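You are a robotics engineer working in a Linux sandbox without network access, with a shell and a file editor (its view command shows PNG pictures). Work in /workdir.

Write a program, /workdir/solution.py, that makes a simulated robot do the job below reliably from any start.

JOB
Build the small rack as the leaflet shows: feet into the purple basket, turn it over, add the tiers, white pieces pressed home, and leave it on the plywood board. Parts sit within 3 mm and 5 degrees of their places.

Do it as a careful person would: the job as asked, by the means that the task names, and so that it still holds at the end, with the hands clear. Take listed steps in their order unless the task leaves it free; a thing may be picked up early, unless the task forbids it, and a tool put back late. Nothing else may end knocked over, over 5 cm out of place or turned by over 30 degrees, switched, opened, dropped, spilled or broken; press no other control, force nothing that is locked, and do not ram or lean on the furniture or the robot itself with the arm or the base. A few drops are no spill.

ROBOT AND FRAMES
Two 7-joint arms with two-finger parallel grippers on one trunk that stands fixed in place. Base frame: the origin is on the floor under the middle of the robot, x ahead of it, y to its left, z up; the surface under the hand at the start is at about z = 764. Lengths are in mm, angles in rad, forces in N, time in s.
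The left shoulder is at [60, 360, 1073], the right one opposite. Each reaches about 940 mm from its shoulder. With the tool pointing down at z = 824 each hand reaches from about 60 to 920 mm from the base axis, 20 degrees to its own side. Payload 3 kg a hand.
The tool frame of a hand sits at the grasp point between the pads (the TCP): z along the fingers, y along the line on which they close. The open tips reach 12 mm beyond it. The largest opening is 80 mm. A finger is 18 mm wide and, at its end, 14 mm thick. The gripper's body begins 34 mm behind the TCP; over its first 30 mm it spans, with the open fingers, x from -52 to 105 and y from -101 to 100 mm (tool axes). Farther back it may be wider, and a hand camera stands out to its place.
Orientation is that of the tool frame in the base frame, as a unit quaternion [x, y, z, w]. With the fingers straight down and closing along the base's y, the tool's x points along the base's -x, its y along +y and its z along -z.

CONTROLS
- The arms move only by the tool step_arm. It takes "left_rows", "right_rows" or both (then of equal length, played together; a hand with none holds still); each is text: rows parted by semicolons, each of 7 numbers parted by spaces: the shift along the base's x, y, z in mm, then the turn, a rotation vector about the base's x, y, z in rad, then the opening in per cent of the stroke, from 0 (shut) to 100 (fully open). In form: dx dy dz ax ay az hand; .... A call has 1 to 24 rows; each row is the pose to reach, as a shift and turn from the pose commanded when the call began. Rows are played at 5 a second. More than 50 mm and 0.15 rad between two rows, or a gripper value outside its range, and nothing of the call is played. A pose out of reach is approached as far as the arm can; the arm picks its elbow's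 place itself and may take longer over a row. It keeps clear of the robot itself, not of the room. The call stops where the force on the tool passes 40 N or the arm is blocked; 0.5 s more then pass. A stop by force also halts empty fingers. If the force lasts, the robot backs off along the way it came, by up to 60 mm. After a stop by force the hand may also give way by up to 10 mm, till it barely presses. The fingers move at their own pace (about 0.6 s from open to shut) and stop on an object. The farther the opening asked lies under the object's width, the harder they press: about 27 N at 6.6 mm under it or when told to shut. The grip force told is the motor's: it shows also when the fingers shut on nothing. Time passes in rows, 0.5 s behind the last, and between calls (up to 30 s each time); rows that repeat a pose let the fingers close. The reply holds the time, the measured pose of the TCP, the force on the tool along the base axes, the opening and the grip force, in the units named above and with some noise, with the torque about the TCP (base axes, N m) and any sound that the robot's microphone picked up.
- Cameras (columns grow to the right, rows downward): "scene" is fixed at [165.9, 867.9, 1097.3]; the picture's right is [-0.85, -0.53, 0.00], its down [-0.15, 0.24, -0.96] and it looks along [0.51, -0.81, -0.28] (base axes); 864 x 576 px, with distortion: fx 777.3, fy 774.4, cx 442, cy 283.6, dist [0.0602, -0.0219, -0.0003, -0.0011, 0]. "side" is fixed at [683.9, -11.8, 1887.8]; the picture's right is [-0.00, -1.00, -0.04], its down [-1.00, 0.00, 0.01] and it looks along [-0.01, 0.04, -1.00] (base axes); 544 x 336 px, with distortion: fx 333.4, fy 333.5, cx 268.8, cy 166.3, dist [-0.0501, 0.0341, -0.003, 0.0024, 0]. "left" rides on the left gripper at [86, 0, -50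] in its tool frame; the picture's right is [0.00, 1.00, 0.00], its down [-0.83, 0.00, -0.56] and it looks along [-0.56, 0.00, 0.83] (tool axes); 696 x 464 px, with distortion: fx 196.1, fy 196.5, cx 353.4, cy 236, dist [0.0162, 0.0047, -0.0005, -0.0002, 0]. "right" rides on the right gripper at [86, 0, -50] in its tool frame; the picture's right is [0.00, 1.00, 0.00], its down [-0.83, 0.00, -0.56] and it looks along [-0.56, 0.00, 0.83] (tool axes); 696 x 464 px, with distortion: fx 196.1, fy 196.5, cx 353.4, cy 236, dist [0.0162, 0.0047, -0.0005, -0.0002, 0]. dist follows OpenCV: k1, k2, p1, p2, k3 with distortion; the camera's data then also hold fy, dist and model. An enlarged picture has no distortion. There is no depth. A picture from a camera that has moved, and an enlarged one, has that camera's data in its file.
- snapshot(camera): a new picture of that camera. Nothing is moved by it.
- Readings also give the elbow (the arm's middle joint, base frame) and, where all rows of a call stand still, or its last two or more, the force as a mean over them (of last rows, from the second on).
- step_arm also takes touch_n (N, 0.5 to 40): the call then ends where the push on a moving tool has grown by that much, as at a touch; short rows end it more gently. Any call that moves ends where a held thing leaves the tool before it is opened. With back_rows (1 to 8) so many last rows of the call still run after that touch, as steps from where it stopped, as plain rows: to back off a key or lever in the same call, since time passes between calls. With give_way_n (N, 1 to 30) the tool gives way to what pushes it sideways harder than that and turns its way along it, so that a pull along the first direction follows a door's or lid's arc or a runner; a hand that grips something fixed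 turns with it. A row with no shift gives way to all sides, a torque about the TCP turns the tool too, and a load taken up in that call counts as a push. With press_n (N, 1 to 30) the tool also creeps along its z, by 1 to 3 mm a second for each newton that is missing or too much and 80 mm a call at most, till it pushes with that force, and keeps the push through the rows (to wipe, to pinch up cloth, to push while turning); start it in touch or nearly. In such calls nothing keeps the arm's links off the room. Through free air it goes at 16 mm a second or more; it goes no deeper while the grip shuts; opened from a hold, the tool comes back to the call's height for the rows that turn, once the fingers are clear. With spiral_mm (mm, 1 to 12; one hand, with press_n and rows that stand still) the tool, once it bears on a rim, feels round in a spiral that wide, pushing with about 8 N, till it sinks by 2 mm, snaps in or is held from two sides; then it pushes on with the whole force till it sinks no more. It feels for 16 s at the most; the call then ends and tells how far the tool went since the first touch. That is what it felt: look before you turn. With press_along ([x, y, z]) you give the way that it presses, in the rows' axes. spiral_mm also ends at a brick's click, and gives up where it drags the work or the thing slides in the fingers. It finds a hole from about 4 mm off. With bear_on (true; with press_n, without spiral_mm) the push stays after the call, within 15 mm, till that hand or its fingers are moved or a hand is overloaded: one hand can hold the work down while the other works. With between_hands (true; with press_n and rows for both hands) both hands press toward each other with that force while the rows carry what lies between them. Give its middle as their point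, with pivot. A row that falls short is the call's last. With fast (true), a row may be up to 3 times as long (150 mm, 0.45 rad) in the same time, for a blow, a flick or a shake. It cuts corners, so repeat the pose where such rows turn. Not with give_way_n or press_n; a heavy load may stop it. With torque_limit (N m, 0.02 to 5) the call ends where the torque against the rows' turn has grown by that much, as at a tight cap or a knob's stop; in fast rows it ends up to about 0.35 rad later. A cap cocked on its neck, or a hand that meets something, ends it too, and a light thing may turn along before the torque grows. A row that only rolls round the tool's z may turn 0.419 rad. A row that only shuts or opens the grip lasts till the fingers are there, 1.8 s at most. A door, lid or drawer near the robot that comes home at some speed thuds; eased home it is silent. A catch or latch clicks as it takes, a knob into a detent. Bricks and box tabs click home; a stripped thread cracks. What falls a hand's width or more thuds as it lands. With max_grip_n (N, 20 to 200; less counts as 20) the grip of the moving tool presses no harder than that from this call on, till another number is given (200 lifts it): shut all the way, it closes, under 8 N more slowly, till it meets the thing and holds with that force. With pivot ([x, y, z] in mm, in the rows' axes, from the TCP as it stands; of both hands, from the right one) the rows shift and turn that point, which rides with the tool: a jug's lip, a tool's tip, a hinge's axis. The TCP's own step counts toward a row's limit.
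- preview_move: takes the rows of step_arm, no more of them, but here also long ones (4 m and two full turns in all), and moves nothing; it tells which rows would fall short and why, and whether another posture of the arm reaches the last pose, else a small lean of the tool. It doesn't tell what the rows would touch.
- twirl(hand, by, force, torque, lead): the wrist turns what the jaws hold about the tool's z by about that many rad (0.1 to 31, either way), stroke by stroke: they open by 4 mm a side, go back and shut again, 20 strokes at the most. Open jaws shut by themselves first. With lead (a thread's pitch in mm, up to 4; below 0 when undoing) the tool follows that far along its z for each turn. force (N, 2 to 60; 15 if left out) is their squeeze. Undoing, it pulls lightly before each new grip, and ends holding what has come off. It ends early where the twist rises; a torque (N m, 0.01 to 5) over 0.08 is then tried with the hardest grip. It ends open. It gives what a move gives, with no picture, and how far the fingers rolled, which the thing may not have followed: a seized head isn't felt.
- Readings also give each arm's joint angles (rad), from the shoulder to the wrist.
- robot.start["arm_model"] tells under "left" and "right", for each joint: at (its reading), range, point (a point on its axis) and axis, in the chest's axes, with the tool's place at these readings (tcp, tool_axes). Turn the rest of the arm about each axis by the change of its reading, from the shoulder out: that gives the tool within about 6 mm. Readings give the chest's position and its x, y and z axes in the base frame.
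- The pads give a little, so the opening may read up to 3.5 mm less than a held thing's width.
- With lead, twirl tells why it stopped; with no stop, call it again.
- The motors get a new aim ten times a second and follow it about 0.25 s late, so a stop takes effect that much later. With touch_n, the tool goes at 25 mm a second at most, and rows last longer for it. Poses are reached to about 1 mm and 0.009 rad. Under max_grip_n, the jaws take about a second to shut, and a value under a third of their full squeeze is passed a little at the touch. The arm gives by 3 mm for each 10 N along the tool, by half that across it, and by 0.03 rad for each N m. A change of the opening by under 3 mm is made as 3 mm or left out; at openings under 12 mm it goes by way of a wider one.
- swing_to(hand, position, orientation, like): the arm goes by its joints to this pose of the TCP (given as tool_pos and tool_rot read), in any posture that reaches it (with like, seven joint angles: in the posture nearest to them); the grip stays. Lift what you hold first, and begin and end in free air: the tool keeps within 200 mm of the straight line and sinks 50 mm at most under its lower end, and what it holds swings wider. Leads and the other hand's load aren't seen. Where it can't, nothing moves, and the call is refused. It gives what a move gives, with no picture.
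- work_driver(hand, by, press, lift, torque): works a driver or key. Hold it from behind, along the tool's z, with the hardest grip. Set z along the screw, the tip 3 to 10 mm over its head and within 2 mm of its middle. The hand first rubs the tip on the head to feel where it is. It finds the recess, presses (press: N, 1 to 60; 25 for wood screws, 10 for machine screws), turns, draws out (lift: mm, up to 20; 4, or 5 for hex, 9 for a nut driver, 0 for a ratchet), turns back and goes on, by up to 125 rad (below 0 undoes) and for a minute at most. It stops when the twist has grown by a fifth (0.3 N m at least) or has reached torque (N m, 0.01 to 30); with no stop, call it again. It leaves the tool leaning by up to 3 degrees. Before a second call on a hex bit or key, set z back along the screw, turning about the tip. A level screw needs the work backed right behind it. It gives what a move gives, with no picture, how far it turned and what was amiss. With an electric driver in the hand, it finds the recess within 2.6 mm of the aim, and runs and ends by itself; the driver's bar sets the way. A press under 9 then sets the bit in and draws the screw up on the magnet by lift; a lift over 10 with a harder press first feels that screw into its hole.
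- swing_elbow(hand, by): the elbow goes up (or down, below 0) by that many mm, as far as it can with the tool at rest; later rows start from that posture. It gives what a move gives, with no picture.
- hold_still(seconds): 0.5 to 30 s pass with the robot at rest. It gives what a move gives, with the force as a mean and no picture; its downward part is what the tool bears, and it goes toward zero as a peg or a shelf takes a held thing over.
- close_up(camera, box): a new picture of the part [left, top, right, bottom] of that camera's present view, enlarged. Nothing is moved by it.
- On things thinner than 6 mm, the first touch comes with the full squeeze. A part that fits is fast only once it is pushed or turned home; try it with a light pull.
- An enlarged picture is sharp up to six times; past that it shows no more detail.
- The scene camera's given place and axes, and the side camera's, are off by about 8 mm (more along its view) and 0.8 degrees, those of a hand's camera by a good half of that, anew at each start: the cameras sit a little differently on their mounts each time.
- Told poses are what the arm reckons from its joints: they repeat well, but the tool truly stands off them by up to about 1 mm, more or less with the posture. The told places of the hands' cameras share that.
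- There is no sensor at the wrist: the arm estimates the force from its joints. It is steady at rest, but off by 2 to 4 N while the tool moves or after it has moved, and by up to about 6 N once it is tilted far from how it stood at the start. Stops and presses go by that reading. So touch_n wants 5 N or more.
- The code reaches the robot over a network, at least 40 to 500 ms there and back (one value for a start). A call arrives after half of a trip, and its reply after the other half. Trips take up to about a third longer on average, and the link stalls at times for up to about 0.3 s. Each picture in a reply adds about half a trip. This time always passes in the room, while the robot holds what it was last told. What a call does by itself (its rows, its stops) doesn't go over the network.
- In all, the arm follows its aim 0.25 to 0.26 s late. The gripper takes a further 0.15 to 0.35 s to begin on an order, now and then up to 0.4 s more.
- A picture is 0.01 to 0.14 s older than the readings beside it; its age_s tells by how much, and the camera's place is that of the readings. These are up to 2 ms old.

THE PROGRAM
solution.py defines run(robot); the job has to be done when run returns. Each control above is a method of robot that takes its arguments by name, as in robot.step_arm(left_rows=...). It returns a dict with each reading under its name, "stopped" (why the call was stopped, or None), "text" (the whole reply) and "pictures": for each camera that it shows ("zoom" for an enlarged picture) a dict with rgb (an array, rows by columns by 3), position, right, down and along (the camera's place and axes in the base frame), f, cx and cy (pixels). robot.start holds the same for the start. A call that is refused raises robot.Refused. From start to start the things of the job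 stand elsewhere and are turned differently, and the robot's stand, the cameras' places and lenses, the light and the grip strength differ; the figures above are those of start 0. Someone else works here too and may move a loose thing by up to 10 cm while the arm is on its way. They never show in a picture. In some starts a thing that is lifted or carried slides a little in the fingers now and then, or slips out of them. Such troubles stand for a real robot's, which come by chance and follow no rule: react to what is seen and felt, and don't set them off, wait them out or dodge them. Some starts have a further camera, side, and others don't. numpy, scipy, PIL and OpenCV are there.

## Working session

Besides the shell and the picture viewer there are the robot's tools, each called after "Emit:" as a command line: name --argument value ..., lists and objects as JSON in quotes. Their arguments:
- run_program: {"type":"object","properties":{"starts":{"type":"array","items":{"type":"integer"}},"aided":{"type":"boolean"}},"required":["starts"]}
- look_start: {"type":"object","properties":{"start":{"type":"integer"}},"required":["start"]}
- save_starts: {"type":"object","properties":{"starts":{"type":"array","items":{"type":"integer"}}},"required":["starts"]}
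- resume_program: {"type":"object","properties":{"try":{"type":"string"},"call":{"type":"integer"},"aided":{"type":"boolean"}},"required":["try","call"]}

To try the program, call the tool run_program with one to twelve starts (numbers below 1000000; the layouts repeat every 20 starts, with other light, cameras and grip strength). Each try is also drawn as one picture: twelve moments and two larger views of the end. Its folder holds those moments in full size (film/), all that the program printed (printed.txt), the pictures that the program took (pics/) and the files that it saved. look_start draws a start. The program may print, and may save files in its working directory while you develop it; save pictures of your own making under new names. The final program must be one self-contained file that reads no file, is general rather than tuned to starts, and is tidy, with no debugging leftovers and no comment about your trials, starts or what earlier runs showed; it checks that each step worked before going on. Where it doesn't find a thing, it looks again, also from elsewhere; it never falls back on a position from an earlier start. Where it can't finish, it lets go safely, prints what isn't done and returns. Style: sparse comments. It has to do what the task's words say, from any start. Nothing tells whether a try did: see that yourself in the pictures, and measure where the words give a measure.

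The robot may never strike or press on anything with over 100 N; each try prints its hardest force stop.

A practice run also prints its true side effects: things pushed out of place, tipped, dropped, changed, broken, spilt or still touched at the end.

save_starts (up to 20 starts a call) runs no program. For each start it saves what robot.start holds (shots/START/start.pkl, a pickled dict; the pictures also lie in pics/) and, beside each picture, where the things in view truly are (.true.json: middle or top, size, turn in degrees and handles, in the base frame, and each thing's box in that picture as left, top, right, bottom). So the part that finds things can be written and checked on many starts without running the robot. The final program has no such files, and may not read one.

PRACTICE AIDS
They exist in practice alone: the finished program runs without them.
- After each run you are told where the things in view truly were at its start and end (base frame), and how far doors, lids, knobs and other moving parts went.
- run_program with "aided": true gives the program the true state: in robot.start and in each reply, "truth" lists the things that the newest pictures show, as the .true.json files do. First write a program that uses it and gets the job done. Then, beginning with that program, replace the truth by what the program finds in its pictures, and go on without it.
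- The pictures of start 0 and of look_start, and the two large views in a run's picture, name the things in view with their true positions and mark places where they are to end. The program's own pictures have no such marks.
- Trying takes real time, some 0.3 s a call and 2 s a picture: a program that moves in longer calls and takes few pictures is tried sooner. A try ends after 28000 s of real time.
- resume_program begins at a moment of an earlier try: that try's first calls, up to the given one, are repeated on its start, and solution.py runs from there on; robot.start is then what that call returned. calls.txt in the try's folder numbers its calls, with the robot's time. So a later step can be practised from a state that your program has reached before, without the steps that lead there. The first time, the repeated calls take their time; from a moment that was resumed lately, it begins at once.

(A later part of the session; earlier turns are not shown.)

```bash
cd /workdir/dev; cat a_geom.py b_shapes.py b_models.py
```

```text
"""Builds the three-tier rack: parts are found by fitting their edges to the hand cameras' pictures."""

from collections import namedtuple
from functools import cache, cached_property
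from itertools import product
from operator import itemgetter

import cv2
import numpy as np
from scipy.ndimage import gaussian_filter
from scipy.optimize import least_squares, linear_sum_assignment
from scipy.spatial import ConvexHull, cKDTree
from scipy.spatial.transform import Rotation

# ---------------------------------------------------------------- poses

EX, EY, EZ = np.eye(3)
first = itemgetter(0)


def pose(p=(0, 0, 0), R=None):
    T = np.eye(4)
    T[:3, 3] = p
    if R is not None:
        T[:3, :3] = R
    return T


def shift(x=0.0, y=0.0, z=0.0):
    return pose((x, y, z))


def turn(axis, degrees):
    i, j = {"x": (1, 2), "y": (2, 0), "z": (0, 1)}[axis]
    T, angle = np.eye(4), np.radians(degrees)
    T[i, i], T[i, j], T[j, i], T[j, j] = np.cos(angle), -np.sin(angle), np.sin(angle), np.cos(angle)
    return T


DOWN, HALF_TURN = turn("y", 180), turn("z", 180)


def attitude(yaw=0.0, tilt=0.0, roll=0.0):
    """The tool pointing down, tilted forward, rolled sideways and turned about the vertical."""
    return turn("z", yaw) @ turn("x", roll) @ turn("y", -tilt) @ DOWN


def inv(T):
    return pose(-T[:3, :3].T @ T[:3, 3], T[:3, :3].T)


def apply(T, points):
    return np.asarray(points, float) @ T[:3, :3].T + T[:3, 3]


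def rotvec(T):
    return Rotation.from_matrix(T[:3, :3]).as_rotvec()


def twist(v):
    return pose(v[:3], Rotation.from_rotvec(v[3:]).as_matrix())


def untwist(T):
    return np.r_[T[:3, 3], rotvec(T)]


def unit(v):
    return v / np.maximum(np.linalg.norm(v, axis=-1, keepdims=True), 1e-9)


def heading(T):
    return np.degrees(np.arctan2(T[1, 0], T[0, 0]))


def lean(T):
    return np.degrees(np.arccos(np.clip(T[2, 2], -1, 1)))


def is_level(T, degrees):
    return abs(lean(T) - 90) > 90 - degrees


def levelled(T):
    return pose(T[:3, 3]) @ turn("z", heading(T)) @ turn("x", 180 * (T[2, 2] < 0))


def apart(A, B):
    cosine = ((A[:3, :3] * B[:3, :3]).sum() - 1) / 2
    return np.linalg.norm(A[:3, 3] - B[:3, 3]), np.degrees(np.arccos(np.clip(cosine, -1, 1)))


def alike(A, B, distance, angle):
    """Whether two poses of a part differ by less than this, a half turn aside."""
    return any(np.less(apart(T, B), (distance, angle)).all() for T in (A, A @ HALF_TURN))


def blend(A, B, share):
    R = Rotation.from_rotvec(share * rotvec(B @ inv(A))).as_matrix() @ A[:3, :3]
    return pose(A[:3, 3] + share * (B[:3, 3] - A[:3, 3]), R)


def subdivide(start, path, step, swing):
    rows = []
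    for A, B in zip([start] + path, path):
        distance, angle = apart(A, B)
        count = max(1, int(np.ceil(distance / step)), int(np.ceil(angle / swing)))
        rows += [blend(A, B, (k + 1) / count) for k in range(count)]
    return rows


def lattice(*spans, pitch=20.0):
    axes = [np.linspace(low, high, int(np.ceil((high - low) / pitch)) + 1) for low, high in spans]
    return np.stack(np.meshgrid(*axes), -1).reshape(-1, 3)


def box(length, width, T=np.eye(4)):
    return apply(T, [(i * length / 2, j * width / 2, 0) for i in (-1, 1) for j in (-1, 1)])


# ---------------------------------------------------------------- the parts' shapes


def faces(corners):
    return np.unique(ConvexHull(corners).equations.round(5), axis=0)


def within(planes, points, skin=0.0):
    return (points @ planes[:, :3].T + planes[:, 3]).max(1) < skin


class Shape:
    """Edges to look for, the convex solids that may hide them, and the ways to grip them."""

    def __init__(self, colour=None):
        self.colour = colour
        self.points, self.tangents = np.zeros((0, 3)), np.zeros((0, 3))
        self.rods, self.solids, self.hulls, self.windows, self.grips = [], [], [], [], []
        self.cavity = None

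    def add(self, points, tangents):
        self.points = np.vstack([self.points, points])
        self.tangents = np.vstack([self.tangents, unit(np.broadcast_to(tangents, points.shape))])

    def line(self, a, b, count):
        a, b = np.array(a, float), np.array(b, float)
        self.add(a + np.outer((np.arange(count) + 0.5) / count, b - a), b - a)

    def outline(self, corners, counts):
        for a, b, count in zip(corners, np.roll(corners, -1, 0), counts):
            self.line(a, b, count)

    def oval(self, centre, u, v, count, span=(0, 360)):
        a = np.radians(span[0] + (np.arange(count) + 0.5) / count * (span[1] - span[0]))
        c, s = np.cos(a)[:, None], np.sin(a)[:, None]
        self.add(np.array(centre) + c * u + s * v, c * v - s * u)

    def ring(self, x, y, z, r, count=16):
        self.oval((x, y, z), r * EX, r * EY, count)

    def solid(self, corners):
        corners = np.array(corners, float)
        self.solids.append(faces(corners))
        self.hulls.append(corners[ConvexHull(corners).vertices])

    def block(self, xs, ys, zs):
        self.solid(list(product(xs, ys, zs)))

    def rod(self, x, y, z0, z1, r, count):
        a = np.arange(12) * np.pi / 6
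        self.solid([(x + r * np.cos(t), y + r * np.sin(t), z) for t in a for z in (z0, z1)])
        self.rods.append((x, y, z0, z1, r, count))

    def grip(self, point, closing, approach, depth, width, cost, tilts=(0,), seats=False):
        """Grips on one spot, both ways round and tilted about the line on which the fingers close."""
        frame = pose(point, np.array([np.cross(closing, approach), closing, approach]).T)
        for yaw, tilt in product((0, 180), tilts):
            T = frame @ turn("z", yaw) @ turn("y", -tilt) @ shift(z=depth - 0.1 * abs(tilt))
            self.grips.append(Grip(T, width, cost + 0.6 * abs(tilt), seats))

    def edges(self, eye):
        """Edge points and their directions for an eye at this place."""
        points, tangents = [self.points], [self.tangents]
        for x, y, z0, z1, r, count in self.rods:
            towards = np.arctan2(eye[1] - y, eye[0] - x)
            half = np.arccos(min(1.0, r / max(np.hypot(eye[0] - x, eye[1] - y), 1e-6)))
            z = z0 + (np.arange(count) + 0.5) / count * (z1 - z0)
            for a in (towards - half, towards + half):
                points.append(np.c_[np.full(count, x + r * np.cos(a)), np.full(count, y + r * np.sin(a)), z])
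                tangents.append(np.tile(EZ, (count, 1)))
        return np.vstack(points), np.vstack(tangents)

    @cached_property
    def cavity_faces(self):
        return faces(self.cavity)

    def solid_only(self, flags, points, skin):
        return flags if self.cavity is None else flags & ~within(self.cavity_faces, points, -skin)

    def contains(self, points, skin=0.0):
        return self.solid_only(np.any([within(planes, points, skin) for planes in self.solids], 0), points, skin)

    def hides(self, eye, points, skin=0.25):
        """Which points lie behind or inside this shape, seen from the eye."""
        hidden = np.zeros(len(points), bool)
        rays = points - eye
        for planes in self.solids:
            start = planes[:, :3] @ eye + planes[:, 3] + skin
            slope = rays @ planes[:, :3].T
            t = -start / np.where(np.abs(slope) < 1e-9, 1e-9, slope)
            enter = np.where(slope < 0, t, 0).max(1)
            leave = np.where(slope >= 0, t, 1).min(1)
            hidden |= np.maximum(enter, 0) < np.minimum(leave, 1)
        return self.solid_only(hidden, points, 1.0)

    @cached_property
    def cloud(self):
        """Points spread through the shape."""
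        corners = np.vstack(self.hulls)
        points = lattice(*zip(corners.min(0), corners.max(0)), pitch=3)
        return np.vstack([points[self.contains(points, 0.5)], corners, self.points])


Grip = namedtuple("Grip", "T width cost seats")

COLOURS = ("purple", "pink", "blue")
SOCKET_X, SOCKET_Y = 85.0, 52.0
BOSS, TUB, PEG = 27.0, 46.0, 11.0
POST = {"foot": 45.0, "side": 75.0, "handle": 22.0}
RAIL = {"foot": 34.0, "side": 72.0, "handle": 44.0}
RAIL_GRIP_DEPTH = {"foot": 0.0, "side": 3.5, "handle": 5.0}


def octagon(a, b, cut, z):
    return np.array([(a, b - cut, z), (a - cut, b, z), (cut - a, b, z), (-a, b - cut, z),
                     (-a, cut - b, z), (cut - a, -b, z), (a - cut, -b, z), (a, cut - b, z)], float)


def basket_shape(colour):
    """Origin in the middle of the rim's top, x along the basket, z out of it."""
    s = Shape(colour)
    for i in (-1, 1):
        for j in (-1, 1):
            x, y = i * SOCKET_X, j * SOCKET_Y
            s.rod(x, y, -BOSS, 0, 9.35, 5)
            s.ring(x, y, 0, 6.6)
            s.ring(x, y, -BOSS, 5.65, 12)
            s.ring(x, y, 0.3 - BOSS, 9.3)
            outward = np.degrees(np.arctan2(j, i))
            s.oval((x, y, -0.4), 9.35 * EX, 9.35 * EY, 8, (outward - 70, outward + 70))
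        for z in (-1.6, -10.0):
            s.line((-76, 61.55 * i, z), (76, 61.55 * i, z), 22)
            s.line((94.55 * i, -43, z), (94.55 * i, 43, z), 14)
    mouth, floor = octagon(77.9, 53.9, 16.8, 0), octagon(72.2, 48.05, 14.5, -TUB)
    s.outline(mouth, [3, 18, 3, 12] * 2)
    s.outline(floor, [3, 18, 3, 12] * 2)
    s.solid(np.vstack([octagon(80, 56, 17, -0.01), floor]))
    s.solid(np.vstack([octagon(94.5, 61.5, 8, -1.6), octagon(94.5, 61.5, 8, -10), octagon(91.5, 58.5, 8, 0)]))
    s.cavity = np.vstack([mouth + 2 * EZ, octagon(70.2, 46, 14, 2 - TUB)])
    add_basket_grips(s)
    return s


def add_basket_grips(s):
    cosine, sine = np.cos(np.radians(9)), np.sin(np.radians(9))
    for out, along, rim, floor, width, cost in ((EY, EX, 55.5, 48, 16, 0), (EX, EY, 84, 76, 26, 25)):
        for way in (out, -out):
            for offset in (0, -30, 30) if cost == 0 else (0,):
                s.grip(rim * way + offset * along - 8 * EZ, cosine * way - sine * EZ, -sine * way - cosine * EZ, 0,
                       width, cost + 0.5 * abs(offset), (-20, 0, 20), seats=True)
            s.grip(floor * way - TUB / 2 * EZ, EZ, -way, 0, TUB, 20, (-20, 0, 20))
    for i, j in product((-1, 1), repeat=2):
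        s.grip((i * SOCKET_X, j * SOCKET_Y, -BOSS), unit(i * EX - j * EY), EZ, 2, 19, 25)


def piece_shape(kind):
    """Origin midway between the shoulders of the lower pegs, x along the piece, z up its posts."""
    s = Shape("white")
    post, rail = POST[kind], RAIL[kind]
    add_piece_grips(s, kind)
    for x in (-SOCKET_Y, SOCKET_Y):
        s.rod(x, 0, 0, post, 7.55, int(post / 5))
        s.ring(x, 0, 0.6, 7.55)
        s.ring(x, 0, post - 0.6, 7.55)
        s.rod(x, 0, -7, 0, 4.4, 3)
        s.ring(x, 0, 0.2 - PEG, 2.9, 8)
        if kind == "side":
            s.rod(x, 0, post, post + 7, 4.4, 3)
            s.ring(x, 0, post + PEG - 0.2, 2.9, 8)
    if kind == "handle":
        arch = [(51.2 * np.cos(a), 17.2 + 26.8 * np.sin(a)) for a in np.linspace(0, np.pi, 13)]
        s.solid([(x, y, z) for x, z in arch + [(-45, 3.9), (45, 3.9)] for y in (-3.05, 3.05)])
        s.windows = [(0, 22, 12), (-16, 21, 9), (16, 21, 9)]
        for y in (-3.05, 3.05):
            s.oval((0, y, 17.2), 51.2 * EX, 26.8 * EZ, 24, (18, 162))
            s.oval((0, y, 15.7), 29.4 * EX, 16.2 * EZ, 12, (20, 160))
            s.line((-43, y, 3.9), (43, y, 3.9), 16)
            s.line((-24, y, 15.1), (24, y, 15.1), 8)
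        return s
    s.block((-45, 45), (-1.25, 1.25), (3.3, rail))
    s.block((-45, 45), (-3, 3), (rail - (7 if kind == "side" else 4), rail))
    s.block((-45, 45), (-3, 3), (3.3, 5.8))
    s.windows = [(x, 18.1, 10.4) for x in (-29, 0, 29)]
    if kind == "side":
        s.windows = [(0, 36.1, 24.8)] + [(x, z, 7.4) for x in (-35, 35) for z in (19, 53)]
    for j in (-1, 1):
        s.line((-43, 3 * j, rail), (43, 3 * j, rail), 16)
        s.line((-43, 3 * j, 3.3), (43, 3 * j, 3.3), 16)
        for x, z, r in s.windows:
            s.oval((x, 1.25 * j, z), r * EX, r * EZ, 4 * int(r / 4.9))
    return s


def add_piece_grips(s, kind):
    post, rail, depth = POST[kind], RAIL[kind], RAIL_GRIP_DEPTH[kind]
    for x in (0, -14, 14):
        s.grip((x, 0, rail), EY, -EZ, depth, 6, 0.8 * abs(x), (-28, -14, 0, 7, 14, 21, 28, 40), seats=True)
        s.grip((1.5 * x, 0, 3.3), EY, EZ, 2, 6, 10, (-25, 0, 25))
    for face in (EY, -EY):
        for x in (0, -14, 14) if kind == "handle" else (0, -28, 28):
            s.grip((x, 0, (rail + 3.3) / 2), EZ, face, -8.5, rail - 3.3, 0, (-15, 0, 15, 30))
    stubs = [(-10.3, -1, 9)] + {"foot": [(post, 1, 15)], "side": [(post + 10.3, 1, 9)], "handle": []}[kind]
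    for x in (-SOCKET_Y, SOCKET_Y):
        s.grip((x, 0, post / 2), EY, -np.sign(x) * EX, 0, 15, 15, (-40, -20, 0, 20, 40))
        for z, outward, width in stubs:
            for face in (EY, -EY):
                s.grip((x, 0, z), EX, face, -8.5, width, 15, (-15, 0, 15))
            s.grip((x, 0, z - 9 * outward), EX, -outward * EZ, -12, width, 20, (-15, 0, 15))


def hand_shape(gap):
    s = Shape()
    for j in (-1, 1):
        inner = j * max(gap / 2 - 0.3, 0)
        s.block((-10.5, 10.5), (inner, inner + j * 15.5), (-14, 13.5))
        s.solid([(x, inner + j * y, z) for x in (-12, 12) for y, z in ((1, -10), (16, -6), (1, -36), (30, -36))])
    s.block((-33, 33), (-103, 103), (-130, -33))
    return s


SHAPES = {**{colour: basket_shape(colour) for colour in COLOURS}, **{kind: piece_shape(kind) for kind in POST}}


class Body:
    """Rigid group of shapes; its pose is in the base frame, or in the tool frame of the hand that holds it."""

    def __init__(self, name, T, members=None):
        self.name, self.T = name, T
        self.members = members or [(SHAPES[name], np.eye(4))]
        self.hand = self.grip = self.step = None
        self.lost = self.fallen = self.jammed = False

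    def world(self, tools=None):
        return self.T if self.hand is None else tools[self.hand] @ self.T

    def hides(self, view, points):
        T, hidden = self.world(view.tools), np.zeros(len(points), bool)
        for shape, place in self.members:
            back = inv(T @ place)
            hidden |= shape.hides(apply(back, view.eye), apply(back, points))
        return hidden

    def contains(self, points):
        return np.any([shape.contains(apply(inv(self.T @ place), points)) for shape, place in self.members], 0)

    def edges(self, view):
        """Edge points for this view, their directions and their colours."""
        T, parts = self.world(view.tools), []
        for shape, place in self.members:
            points, tangents = shape.edges(apply(inv(T @ place), view.eye))
            parts.append((apply(place, points), tangents @ place[:3, :3].T, [shape.colour] * len(points)))
        return [np.concatenate(column) for column in zip(*parts)]

    def hulls(self, tools=None, colour=None):
        T = self.world(tools)
        return [apply(T @ place, hull) for shape, place in self.members for hull in shape.hulls
                if colour in (None, shape.colour)]

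    def corners(self, tools=None):
        return np.vstack(self.hulls(tools))

    def bounds(self):
        """Lowest and highest corner of the body's box, in its own frame."""
        corners = np.vstack([apply(place, hull) for shape, place in self.members for hull in shape.hulls])
        return np.array([corners.min(0), corners.max(0)])

    def middle(self, tools=None):
        return apply(self.world(tools), self.bounds().mean(0))

    def cloud(self):
        return np.vstack([apply(self.T @ place, shape.cloud) for shape, place in self.members])

    def grips(self):
        return [grip._replace(T=place @ grip.T, seats=grip.seats and k == 0)
                for k, (shape, place) in enumerate(self.members) for grip in shape.grips]
```

```bash
cd /workdir/dev; cat c_vision.py c2_find.py c3_fallen.py
```

```text
# ---------------------------------------------------------------- fitting shapes to pictures

HUES = {"purple": (280, 24), "pink": (338, 17), "blue": (211, 18), "wood": (29, 13)}


class Lens:
    """A camera's data as told, with corrections for its mount and its colour cast."""

    def __init__(self, picture, tool=None):
        self.picture = {key: value for key, value in picture.items() if key != "rgb"}
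        self.size = np.array(picture["rgb"].shape[1::-1], float)
        self.mount = None if tool is None else inv(tool) @ told_pose(picture)
        self.fix = np.eye(4)
        colours = picture["rgb"].reshape(-1, 3) + 1.0
        low, high = np.percentile(colours.min(1), [65, 95])
        pale = colours[(colours.min(1) >= low) & (colours.min(1) <= high)]
        cast = np.median(pale / pale.mean(1, keepdims=True), 0)
        self.gains = (np.array([179, 168, 163]) / cast / np.median(pale.mean(1))).astype(np.float32)


def told_pose(picture):
    u, _, vt = np.linalg.svd(np.array([picture["right"], picture["down"], picture["along"]], float).T)
    return pose(picture["position"], u @ vt)


def pixels(picture, points):
    """Picture positions of points given in the camera's axes."""
    x, y = (points[..., i] / np.maximum(points[..., 2], 1e-3) for i in (0, 1))
    if picture.get("dist") is not None:
        k1, k2, p1, p2, k3 = picture["dist"]
        r2 = np.minimum(x * x + y * y, 8.0)
        radial = 1 + r2 * (k1 + r2 * (k2 + r2 * k3))
        x, y = (x * radial + 2 * p1 * x * y + p2 * (r2 + 2 * x * x),
                y * radial + 2 * p2 * x * y + p1 * (r2 + 2 * y * y))
    return np.stack([picture["f"] * x + picture["cx"], picture.get("fy", picture["f"]) * y + picture["cy"]], -1)


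def sample(image, uv, outside=0.0):
    uv = np.clip(uv, -1e4, 1e4).astype(np.float32)
    return cv2.remap(image, uv[..., 0], uv[..., 1], cv2.INTER_LINEAR, borderValue=(outside,) * 4)


class View:
    def __init__(self, picture, lens, tools, gaps):
        self.picture, self.lens, self.tools = picture, lens, tools
        self.rgb = picture["rgb"] * lens.gains
        self.told = told_pose(picture)
        self.hands = [Body(hand, tools[hand], [(hand_shape(gaps[hand]), np.eye(4))]) for hand in tools]
        rgb = cv2.GaussianBlur(self.rgb, (0, 0), 0.8)
        total = rgb.sum(2) + 40
        self.features = np.dstack([1.5 * np.sqrt(total / 765), (rgb[..., 0] - rgb[..., 1]) / total,
                                   (rgb[..., 2] - rgb[..., 1]) / total])
        self.tint, self.near_colour, self.ridges = cache(self.tint), cache(self.near_colour), cache(self.ridges)

    @property
    def T(self):
        return self.told @ self.lens.fix

    @property
    def eye(self):
        return self.T[:3, 3]

    def project(self, points):
        return pixels(self.picture, apply(inv(self.T), points))

    def covers(self, points, border=3):
        local = apply(inv(self.T), points)
        uv = pixels(self.picture, local)
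        size = np.array(self.rgb.shape[1::-1])
        return (local[..., 2] > 15) & np.all((uv > border) & (uv < size - 1 - border), -1)

    def tint(self, colour, slack=0):
        """How much each pixel has of this colour, from 0 to 1."""
        rgb = cv2.GaussianBlur(self.rgb / 255, (0, 0), 0.7)
        hue, saturation, value = cv2.split(cv2.cvtColor(rgb, cv2.COLOR_RGB2HSV))
        if colour == "white":
            return np.clip(np.minimum((0.36 - saturation) / 0.16, (value - 0.16) / 0.1), 0, 1)
        middle, width = HUES[colour]
        off = np.abs((hue - middle + 180) % 360 - 180)
        return np.clip(np.min([(width + slack - off) / 5, (saturation - 0.22) / 0.12, (value - 0.08) / 0.06], 0), 0, 1)

    def near_colour(self, colour):
        return cv2.dilate(np.float32(self.tint(colour, 22) > 0.1), np.ones((7, 7), np.uint8))

    def coloured(self, uv, colours):
        """Which of these places in the picture have their colour close by."""
        return np.any([(sample(self.near_colour(colour), uv[None])[0] > 0.5) & (colours == colour)
                       for colour in set(colours)], 0)

    def visible_edges(self, body, others):
        """The body's edge points in sight (in its own frame), their normals in the picture and their colours."""
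        points, tangents, colours = body.edges(self)
        T = body.world(self.tools)
        keep = np.nonzero(self.covers(apply(T, points)))[0]
        for blocker in [body] + [b for b in others if b is not body and not b.lost] + self.hands:
            if len(keep):
                keep = keep[~blocker.hides(self, apply(T, points[keep]))]
        points, tangents = points[keep], tangents[keep]
        along = self.project(apply(T, points + 0.3 * tangents)) - self.project(apply(T, points))
        return points, unit(along)[:, ::-1] * [1, -1], colours[keep]

    def contrast(self, uv, normals, reach):
        """Places and strengths of the picture's edges along each normal."""
        steps = np.arange(-reach - 1, reach + 1.01, 0.5)
        line = sample(self.features, uv[:, None] + steps[None, :, None] * normals[:, None], np.nan)
        g = np.nan_to_num(np.linalg.norm(line[:, 2:] - line[:, :-2], axis=2))
        before, at, after = g[:, :-2], g[:, 1:-1], g[:, 2:]
        peak = (at > before) & (at >= after) & (before > 0) & (after > 0)
        place = steps[2:-2] + np.clip(0.25 * (before - after) / np.minimum(before - 2 * at + after, -1e-9), -0.5, 0.5)
        return place, peak * at ** 2 / (at ** 2 + 0.03 ** 2)

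    def ridges(self, colour, blur):
        """Strength of the edges of this colour for eight directions, spread by so many pixels."""
        dx, dy = (cv2.Sobel(self.features, cv2.CV_32F, *d, scale=1 / 8) for d in ((1, 0), (0, 1)))
        xx, xy, yy = (dx * dx).sum(2), (dx * dy).sum(2), (dy * dy).sum(2)
        maps = []
        for a in np.arange(8, dtype=np.float32) * np.pi / 4:
            g = np.maximum((xx - yy) * np.cos(a) + 2 * xy * np.sin(a) - 0.5 * (xx + yy), 0)
            g *= self.near_colour(colour) / (xx + yy + 0.03 ** 2)
            maps.append(cv2.GaussianBlur(g, (0, 0), blur) - cv2.blur(g, (8 * blur + 5,) * 2))
        return np.array(maps, np.float16)


def grid(**ranges):
    """Pose offsets: for each named axis (x, y, z in mm; rx, ry, rz in degrees) a reach and a step."""
    axes = [np.arange(-ranges[k][0], ranges[k][0] + 1e-6, ranges[k][1]) if k in ranges else np.zeros(1)
            for k in ("x", "y", "z", "rx", "ry", "rz")]
    return np.stack(np.meshgrid(*axes, indexing="ij"), -1).reshape(-1, 6) * np.r_[1, 1, 1, [np.pi / 180] * 3]


def scatter(count, mm, degrees):
    """Pose offsets spread at random over all six axes."""
    return np.random.default_rng(0).normal(size=(count, 6)) * np.repeat([mm, np.radians(degrees)], 3)


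def search(views, body, others, offsets, blur_mm, count):
    """The few distinct offset poses at which most of the body's edges meet edges of the pictures."""
    turns = Rotation.from_rotvec(offsets[:, 3:]).as_matrix().astype(np.float32)
    score = np.zeros(len(offsets))
    for view in views:
        edges = view.visible_edges(body, others)
        if len(edges[0]) < 10:
            continue
        stride = 1 + len(edges[0]) // 260
        points, normals, colours = (column[::stride] for column in edges)
        points, local = np.float32(points), inv(view.T) @ body.world(view.tools)
        blur = int(np.clip(blur_mm * view.picture["f"] / np.median(apply(local, points)[:, 2]) + 0.5, 1, 6))
        names, kinds = np.unique(colours, return_inverse=True)
        maps = np.concatenate([view.ridges(name, blur) for name in names])
        bins = 8 * kinds + np.round(np.arctan2(normals[:, 1], normals[:, 0]) * 8 / np.pi).astype(int) % 8
        for k in range(0, len(offsets), 2000):
            moved = points @ turns[k:k + 2000].transpose(0, 2, 1) + offsets[k:k + 2000, None, :3]
            u, v = np.moveaxis(np.round(pixels(view.picture, apply(local, moved))), -1, 0)
            inside = (u >= 0) & (v >= 0) & (u < maps.shape[2]) & (v < maps.shape[1])
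            found = maps[bins, np.where(inside, v, 0).astype(int), np.where(inside, u, 0).astype(int)]
            score[k:k + 2000] += (found * inside).sum(1, dtype=float) * stride
    poses = []
    while len(poses) < count and score.max() > -np.inf:
        best = offsets[score.argmax()]
        poses.append(body.T @ twist(best))
        score[np.linalg.norm((offsets - best) * np.r_[1, 1, 1, 60, 60, 60], axis=1) < 3.1 * blur_mm] = -np.inf
    return poses


def fit(views, bodies, spreads, others=(), lenses=(), widths=(4.0, 2.5, 1.5, 1.0)):
    """Adjusts the bodies' poses (and the lenses' mounts) till their edges lie on those of the pictures.

    A spread says how far each axis (mm, degrees) is expected to change. Returns for each body and view
    how many edge points were in sight and how many of them met an edge."""
    others = list(bodies) + [b for b in others if b not in bodies]
    starts = [b.T for b in bodies] + [np.eye(4)] * len(lenses)
    spread = np.array(list(spreads) + [(5, 5, 5, 0.5, 0.5, 0.5)] * len(lenses), float)
    prior = 0.25 / (spread * np.r_[1, 1, 1, [np.pi / 180] * 3]).ravel() ** 2
    tally = np.zeros((len(bodies), len(views), 2))
    for width in widths:
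        matches = []
        for i, body in enumerate(bodies):
            for j, view in enumerate(views):
                points, normals, colours = view.visible_edges(body, others)
                if len(points) >= 5:
                    uv = view.project(apply(body.world(view.tools), points))
                    place, strength = view.contrast(uv, normals, round(3 * width + 1))
                    if width < 2:
                        strength *= view.coloured(uv, colours)[:, None]
                    matches.append((i, j, points, normals, uv, place, strength))
        for _ in range(3):
            now = [b.T for b in bodies] + [lens.fix for lens in lenses]
            H = np.diag(prior)
            pull = -prior * np.concatenate([untwist(inv(a) @ b) for a, b in zip(starts, now)])
            for i, j, points, normals, uv, place, strength in matches:
                view = views[j]
                local = inv(view.T) @ bodies[i].world(view.tools)
                seen = apply(local, points)
                miss = place - ((pixels(view.picture, seen) - uv) * normals).sum(1)[:, None]
                vote = strength * np.exp(-0.5 * (miss / (1.3 * width)) ** 2)
                best = (np.arange(len(points)), vote.argmax(1))
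                miss, weight = miss[best], vote[best] / (1 + (miss[best] / width) ** 2)
                tally[i, j] = len(points), ((np.abs(miss) < 1.3) & (strength[best] > 0.15)).sum()
                slope = np.c_[normals, -(normals * seen[:, :2]).sum(1) / seen[:, 2]] * view.picture["f"] / seen[:, 2:]
                J = np.zeros((len(points), len(prior)))
                own = slope @ local[:3, :3]
                J[:, 6 * i:6 * i + 6] = np.c_[own, np.cross(points, own)]
                if view.lens in lenses:
                    k = 6 * (len(bodies) + lenses.index(view.lens))
                    J[:, k:k + 6] = -np.c_[slope, np.cross(seen, slope)]
                H = H + 0.2 * J.T @ (J * weight[:, None])
                pull = pull + 0.2 * J.T @ (weight * miss)
            step = np.linalg.solve(H, pull).reshape(-1, 6)
            for body, v in zip(bodies, step):
                body.T = body.T @ twist(v)
            for lens, v in zip(lenses, step[len(bodies):]):
                lens.fix = lens.fix @ twist(v)
    return tally


def match(tally):
    """Share of the edge points in sight that met an edge."""
    return tally[..., 1].sum() / max(tally[..., 0].sum(), 40)


def locate(views, body, others, offsets, spread, blur_mm=1.0, count=3):
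    """Sets the body to the best of the fits that begin at likely offsets; returns its match."""
    trials = []
    for body.T in [body.T] + search(views, body, others, offsets, blur_mm, count):
        trials.append((match(fit(views, [body], [spread], others)), body.T))
    share, body.T = max(trials, key=lambda trial: trial[0] + 0.05 * (trial is trials[0]))
    return share


# ---------------------------------------------------------------- finding things by their colour

BOARD = (840.0, 330.0)


class Chart:
    """Level grid of cells around a point."""

    def __init__(self, middle, reach, cell):
        self.cell = cell
        counts = np.ceil(np.broadcast_to(reach, 2) / cell).astype(int)
        self.corner = np.asarray(middle[:2], float) - counts * cell
        self.xy = self.corner + cell * np.stack(np.meshgrid(*(np.arange(2 * n + 1) for n in counts)), -1)
        self.shape = self.xy.shape[:2]

    def cells(self, points):
        return (np.asarray(points)[..., :2] - self.corner) / self.cell

    def fill(self, image, points, value):
        outline = cv2.convexHull(np.round(self.cells(points) * 8).astype(np.int32))
        return cv2.fillConvexPoly(image, outline, value, shift=3)

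    def shadow(self, view, body, z):
        """The cells at height z that lie in line with the body, seen from the camera."""
        image, eye = np.zeros(self.shape, np.float32), view.eye
        for hull in body.hulls(view.tools):
            depth = eye[2] - hull[:, 2:]
            if depth.min() > 5:
                self.fill(image, eye + (hull - eye) * (eye[2] - z) / depth, 1.0)
        return image

    def colour(self, view, colour, z):
        """The colour's share in each cell at height z, and whether the camera sees that cell."""
        points = np.dstack([self.xy, np.full(self.shape, z)])
        seen = view.covers(points)
        coarse = points[::3, ::3]
        hidden = np.any([hand.hides(view, coarse.reshape(-1, 3)) for hand in view.hands], 0).reshape(coarse.shape[:2])
        seen &= ~hidden.repeat(3, 0).repeat(3, 1)[:self.shape[0], :self.shape[1]]
        return sample(view.tint(colour), view.project(points)) * seen, seen.astype(np.float32)

    def mean_colour(self, views, colour, z):
        share, seen = np.sum([self.colour(view, colour, z) for view in views], 0)
        return share / np.maximum(seen, 1)

    def peaks(self, score, least, spacing, most):
        score, found = score.copy(), []
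        while len(found) < most and score.max() > least:
            found.append(np.unravel_index(score.argmax(), self.shape))
            score[np.linalg.norm(self.xy - self.xy[found[-1]], axis=2) < spacing] = -np.inf
        return found


def mean_over(chart, image, size, T):
    """For each cell, the image's mean over a rectangle of this size and this pose about the cell."""
    window = Chart((0, 0), np.abs(box(*size, T)[:, :2]).max(0), chart.cell)
    kernel = window.fill(np.zeros(window.shape, np.float32), box(*size, T), 1.0)
    return cv2.filter2D(image, -1, kernel / kernel.sum(), borderType=cv2.BORDER_CONSTANT)


def best_heading(score_at, yaws):
    scores = np.array([score_at(turn("z", yaw)) for yaw in yaws])
    return scores.max(0), yaws[scores.argmax(0)]


def find_board(views, near, z):
    """The pose of the board that lies under this point, and how clearly it stands out."""
    chart = Chart(near, 900, 5.0)
    wood = sum(chart.mean_colour(views, colour, z) for colour in HUES)
    framed = np.add(BOARD, 60)
    gain = framed.prod() / (framed.prod() - np.prod(BOARD))
    score, yaw = best_heading(lambda T: gain * (mean_over(chart, wood, BOARD, T) - mean_over(chart, wood, framed, T)),
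                              np.arange(0, 180, 2))
    offset, angle = chart.xy - near[:2], np.radians(yaw)
    across = offset[..., 1] * np.cos(angle) - offset[..., 0] * np.sin(angle)
    score[(np.abs(across) > BOARD[1] / 2) | (np.linalg.norm(offset, axis=2) > BOARD[0] / 2)] = 0
    best = np.unravel_index(score.argmax(), chart.shape)
    return shift(*chart.xy[best], z) @ turn("z", yaw[best]), score[best]


def match_outline(views, colour, near, rests, reach, yaws):
    """The resting pose near this point whose outline covers that colour best, and how well it does."""
    z = np.mean([apply(rest, np.vstack(SHAPES[colour].hulls))[:, 2].mean() for rest in rests])
    chart, window = Chart(near, 150 + reach, 3.0), Chart(near, 150, 3.0)
    layers = [(view, *chart.colour(view, colour, z)) for view in views]
    layers = [layer for layer in layers if layer[2].mean() > 0.2]
    best, best_score = None, 0.0
    for rest in rests if layers else []:
        for yaw in yaws:
            body, sums = Body(colour, shift(*near[:2]) @ turn("z", yaw) @ rest), 0
            for view, share, seen in layers:
                inside = window.shadow(view, body, z)
                around = cv2.dilate(inside, np.ones((9, 9), np.uint8)) - inside
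                sums = sums + np.array([cv2.matchTemplate(image, part / max(part.sum(), 1), cv2.TM_CCORR)
                                        for part in (inside, around) for image in (share, seen)])
            score = sums[0] / np.maximum(sums[1], 0.7) - sums[2] / np.maximum(sums[3], 0.01)
            row, column = np.unravel_index(score.argmax(), score.shape)
            if score[row, column] > best_score:
                slide = chart.corner - window.corner + chart.cell * np.array([column, row])
                best, best_score = shift(*slide) @ body.T, score[row, column]
    return best, best_score


def find_basket(views, colour, near, reach, rests):
    chart = Chart(near, reach, 6.0)
    patch = cv2.GaussianBlur(chart.mean_colour(views, colour, np.mean([rest[2, 3] for rest in rests])), (0, 0), 6)
    guesses = [match_outline(views, colour, chart.xy[peak], rests, 45, np.arange(0, 180, 7.5))
               for peak in chart.peaks(patch, 0.2, 110, 3)]
    return sorted((guess for guess in guesses if guess[1] > 0.3), key=lambda guess: -guess[1])


def find_standing(views, board, z):
    """Poses of the thin white upright things on the board, clearest first."""
    chart = Chart(board[:3, 3], np.abs(box(*BOARD, pose(R=board[:3, :3]))[:, :2]).max(0) + 30, 2.0)
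    share, seen = np.moveaxis(np.array([chart.colour(view, "white", z + 5) for view in views]), 1, 0)
    white = (np.where(seen > 0, share, 1).min(0) + share.sum(0) / np.maximum(seen.sum(0), 1)) / 2 * seen.max(0)

    def ridge(T):
        flanks = [mean_over(chart, white, (100, 12), T @ shift(y=y)) for y in (-16, 16)]
        ends = [mean_over(chart, white, (12, 5), T @ shift(x=x)) for x in (-70, 70)]
        return mean_over(chart, white, (116, 5), T) - np.maximum(*flanks) - 0.1 * sum(ends)

    score, yaw = best_heading(ridge, np.arange(0, 180, 3))
    score *= chart.fill(np.zeros(chart.shape, np.float32), box(*np.subtract(BOARD, 30), board), 1.0)
    poses = []
    while score.max() > 0.15 and len(poses) < 14:
        peak = np.unravel_index(score.argmax(), chart.shape)
        poses.append(shift(*chart.xy[peak], z) @ turn("z", yaw[peak]))
        chart.fill(score, box(220, 36, poses[-1]), 0.0)
    return poses


# ---------------------------------------------------------------- finding things in any attitude

FREE = (5, 5, 5, 5, 5, 5)


def silhouette(view, hulls):
    image = np.zeros(view.rgb.shape[:2], np.uint8)
    for hull in hulls:
        ahead = hull[apply(inv(view.T), hull)[:, 2] > 5]
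        if len(ahead) > 2:
            cv2.fillConvexPoly(image, cv2.convexHull(np.clip(view.project(ahead), -9e3, 9e3).astype(np.int32)), 1)
    return cv2.dilate(image, np.ones((5, 5), np.uint8)) > 0


def evidence(view, colour, known, board):
    """For each pixel, how much it speaks for (1) or against (-1) a further thing of this colour."""
    share = view.tint(colour)
    hiding = silhouette(view, [hull for body in known for hull in body.hulls(view.tools)])
    explained = silhouette(view, [hull for body in known for hull in body.hulls(view.tools, colour)])
    if colour == "white":
        tiles = lattice(*[(30 - size / 2, size / 2 - 30) for size in BOARD], (0, 0), pitch=60)
        explained |= ~hiding & ~silhouette(view, [box(56, 56, board @ pose(p)) for p in tiles])
    votes = share * np.where(explained, 0.2, 1) - (1 - share) * np.where(hiding, 0.4, 1)
    return np.float32(votes * ~silhouette(view, [hull for hand in view.hands for hull in hand.hulls()]))


class Volume:
    """How much each small cube around a spot looks, from all sides, like part of an unknown thing."""

    cell = 4.0

    def __init__(self, views, colour, known, board, near, reach):
        self.low = np.r_[near[:2] - reach, board[2, 3] - 12]
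        size = np.ceil(np.array([2 * reach, 2 * reach, 360]) / self.cell).astype(int)
        self.votes = np.zeros(size, np.float32)
        floor = self.low + self.cell * np.moveaxis(np.indices((size[0], size[1], 1)), 0, -1)[:, :, 0]
        for view in views:
            image = evidence(view, colour, known, board)
            for k in range(size[2]):
                self.votes[:, :, k] += sample(image, view.project(floor + k * self.cell * EZ)) / len(views)
        self.votes[:, :, 0] = -1

    def mean_at(self, votes, points, centres, turns):
        at = points @ turns.as_matrix().transpose(0, 2, 1) + centres[:, None]
        index = np.clip(np.round((at - self.low) / self.cell).astype(int), 0, np.subtract(votes.shape, 1))
        return votes[tuple(np.moveaxis(index, -1, 0))].mean(1)

    def likely_poses(self, shape, count):
        """Distinct poses in which the shape fills the likely cubes best, by hill climbing from random ones."""
        rng, points = np.random.default_rng(0), shape.cloud
        for x, z, r in shape.windows:
            points = points[np.hypot(points[:, 0] - x, points[:, 2] - z) > r + 1]
        middle = points.mean(0)
        points = rng.choice(points, 160) - middle
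        soft = gaussian_filter(self.votes, 1.3)
        weights = np.float64(gaussian_filter(np.maximum(self.votes, 0) ** 2, 5)).ravel() ** 3 + 1e-30
        seeds = rng.choice(len(weights), 30000, p=weights / weights.sum())
        centres = self.low + self.cell * np.c_[np.unravel_index(seeds, soft.shape)]
        turns = Rotation.from_quat(rng.normal(size=(len(seeds), 4)))
        scores = np.concatenate([self.mean_at(soft, points, centres[k:k + 5000], turns[k:k + 5000])
                                 for k in range(0, len(seeds), 5000)])
        best = np.argsort(-scores)[:200]
        for stride in np.geomspace(9, 1, 20):
            steps = rng.normal(size=(len(best), 24, 6)) * stride * np.repeat([1, 0.025], 3)
            steps[:, 0] = 0
            steps, parents = steps.reshape(-1, 6), best.repeat(24)
            centres, turns = centres[parents] + steps[:, :3], Rotation.from_rotvec(steps[:, 3:]) * turns[parents]
            scores = self.mean_at(soft if stride > 4 else self.votes, points, centres, turns)
            best = scores.reshape(-1, 24).argmax(1) + 24 * np.arange(len(best))
        poses = []
        for k in best[np.argsort(-scores[best])]:
            T = pose(centres[k], turns[k].as_matrix()) @ shift(*-middle)
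            if len(poses) < count and scores[k] > 0 and not any(alike(T, other, 14, 18) for other in poses):
                poses.append(T)
        return poses


def find_anyhow(views, thing, known, board, near, reach):
    """The match and pose of the best sighting of a thing that may lie in any way near this point."""
    def settled(T):
        trial = Body(thing.name, T, thing.members)
        trial.T = search(views, trial, known, scatter(6000, 5, 5), 3.0, 1)[0]
        share = locate(views, trial, known, scatter(3000, 2.5, 2.5), FREE, 1.5, 1)
        points = trial.cloud()[::7]
        buried = np.any([body.contains(points) for body in known if not body.hand] + [points[:, 2] < board[2, 3] - 12], 0)
        return share * (buried.mean() < 0.15), trial.T

    shape, place = ([member for member in thing.members if member[0].colour != "white"] or thing.members)[-1]
    volume = Volume(views, shape.colour, known, board, near, reach)
    trials = [(0.0, thing.T)] + [settled(T @ inv(place)) for T in volume.likely_poses(shape, 10)]
    LOG("  trials", thing.name, np.round([trial[0] for trial in trials[1:]], 2))
    middle = shift(z=np.vstack(shape.hulls)[:, 2].mean())
    for _, T in sorted(trials, key=lambda trial: -trial[0])[:2]:
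        trials += [settled(T), settled(T @ place @ middle @ turn("x", 180) @ inv(place @ middle))]
    return max(trials, key=first)
```

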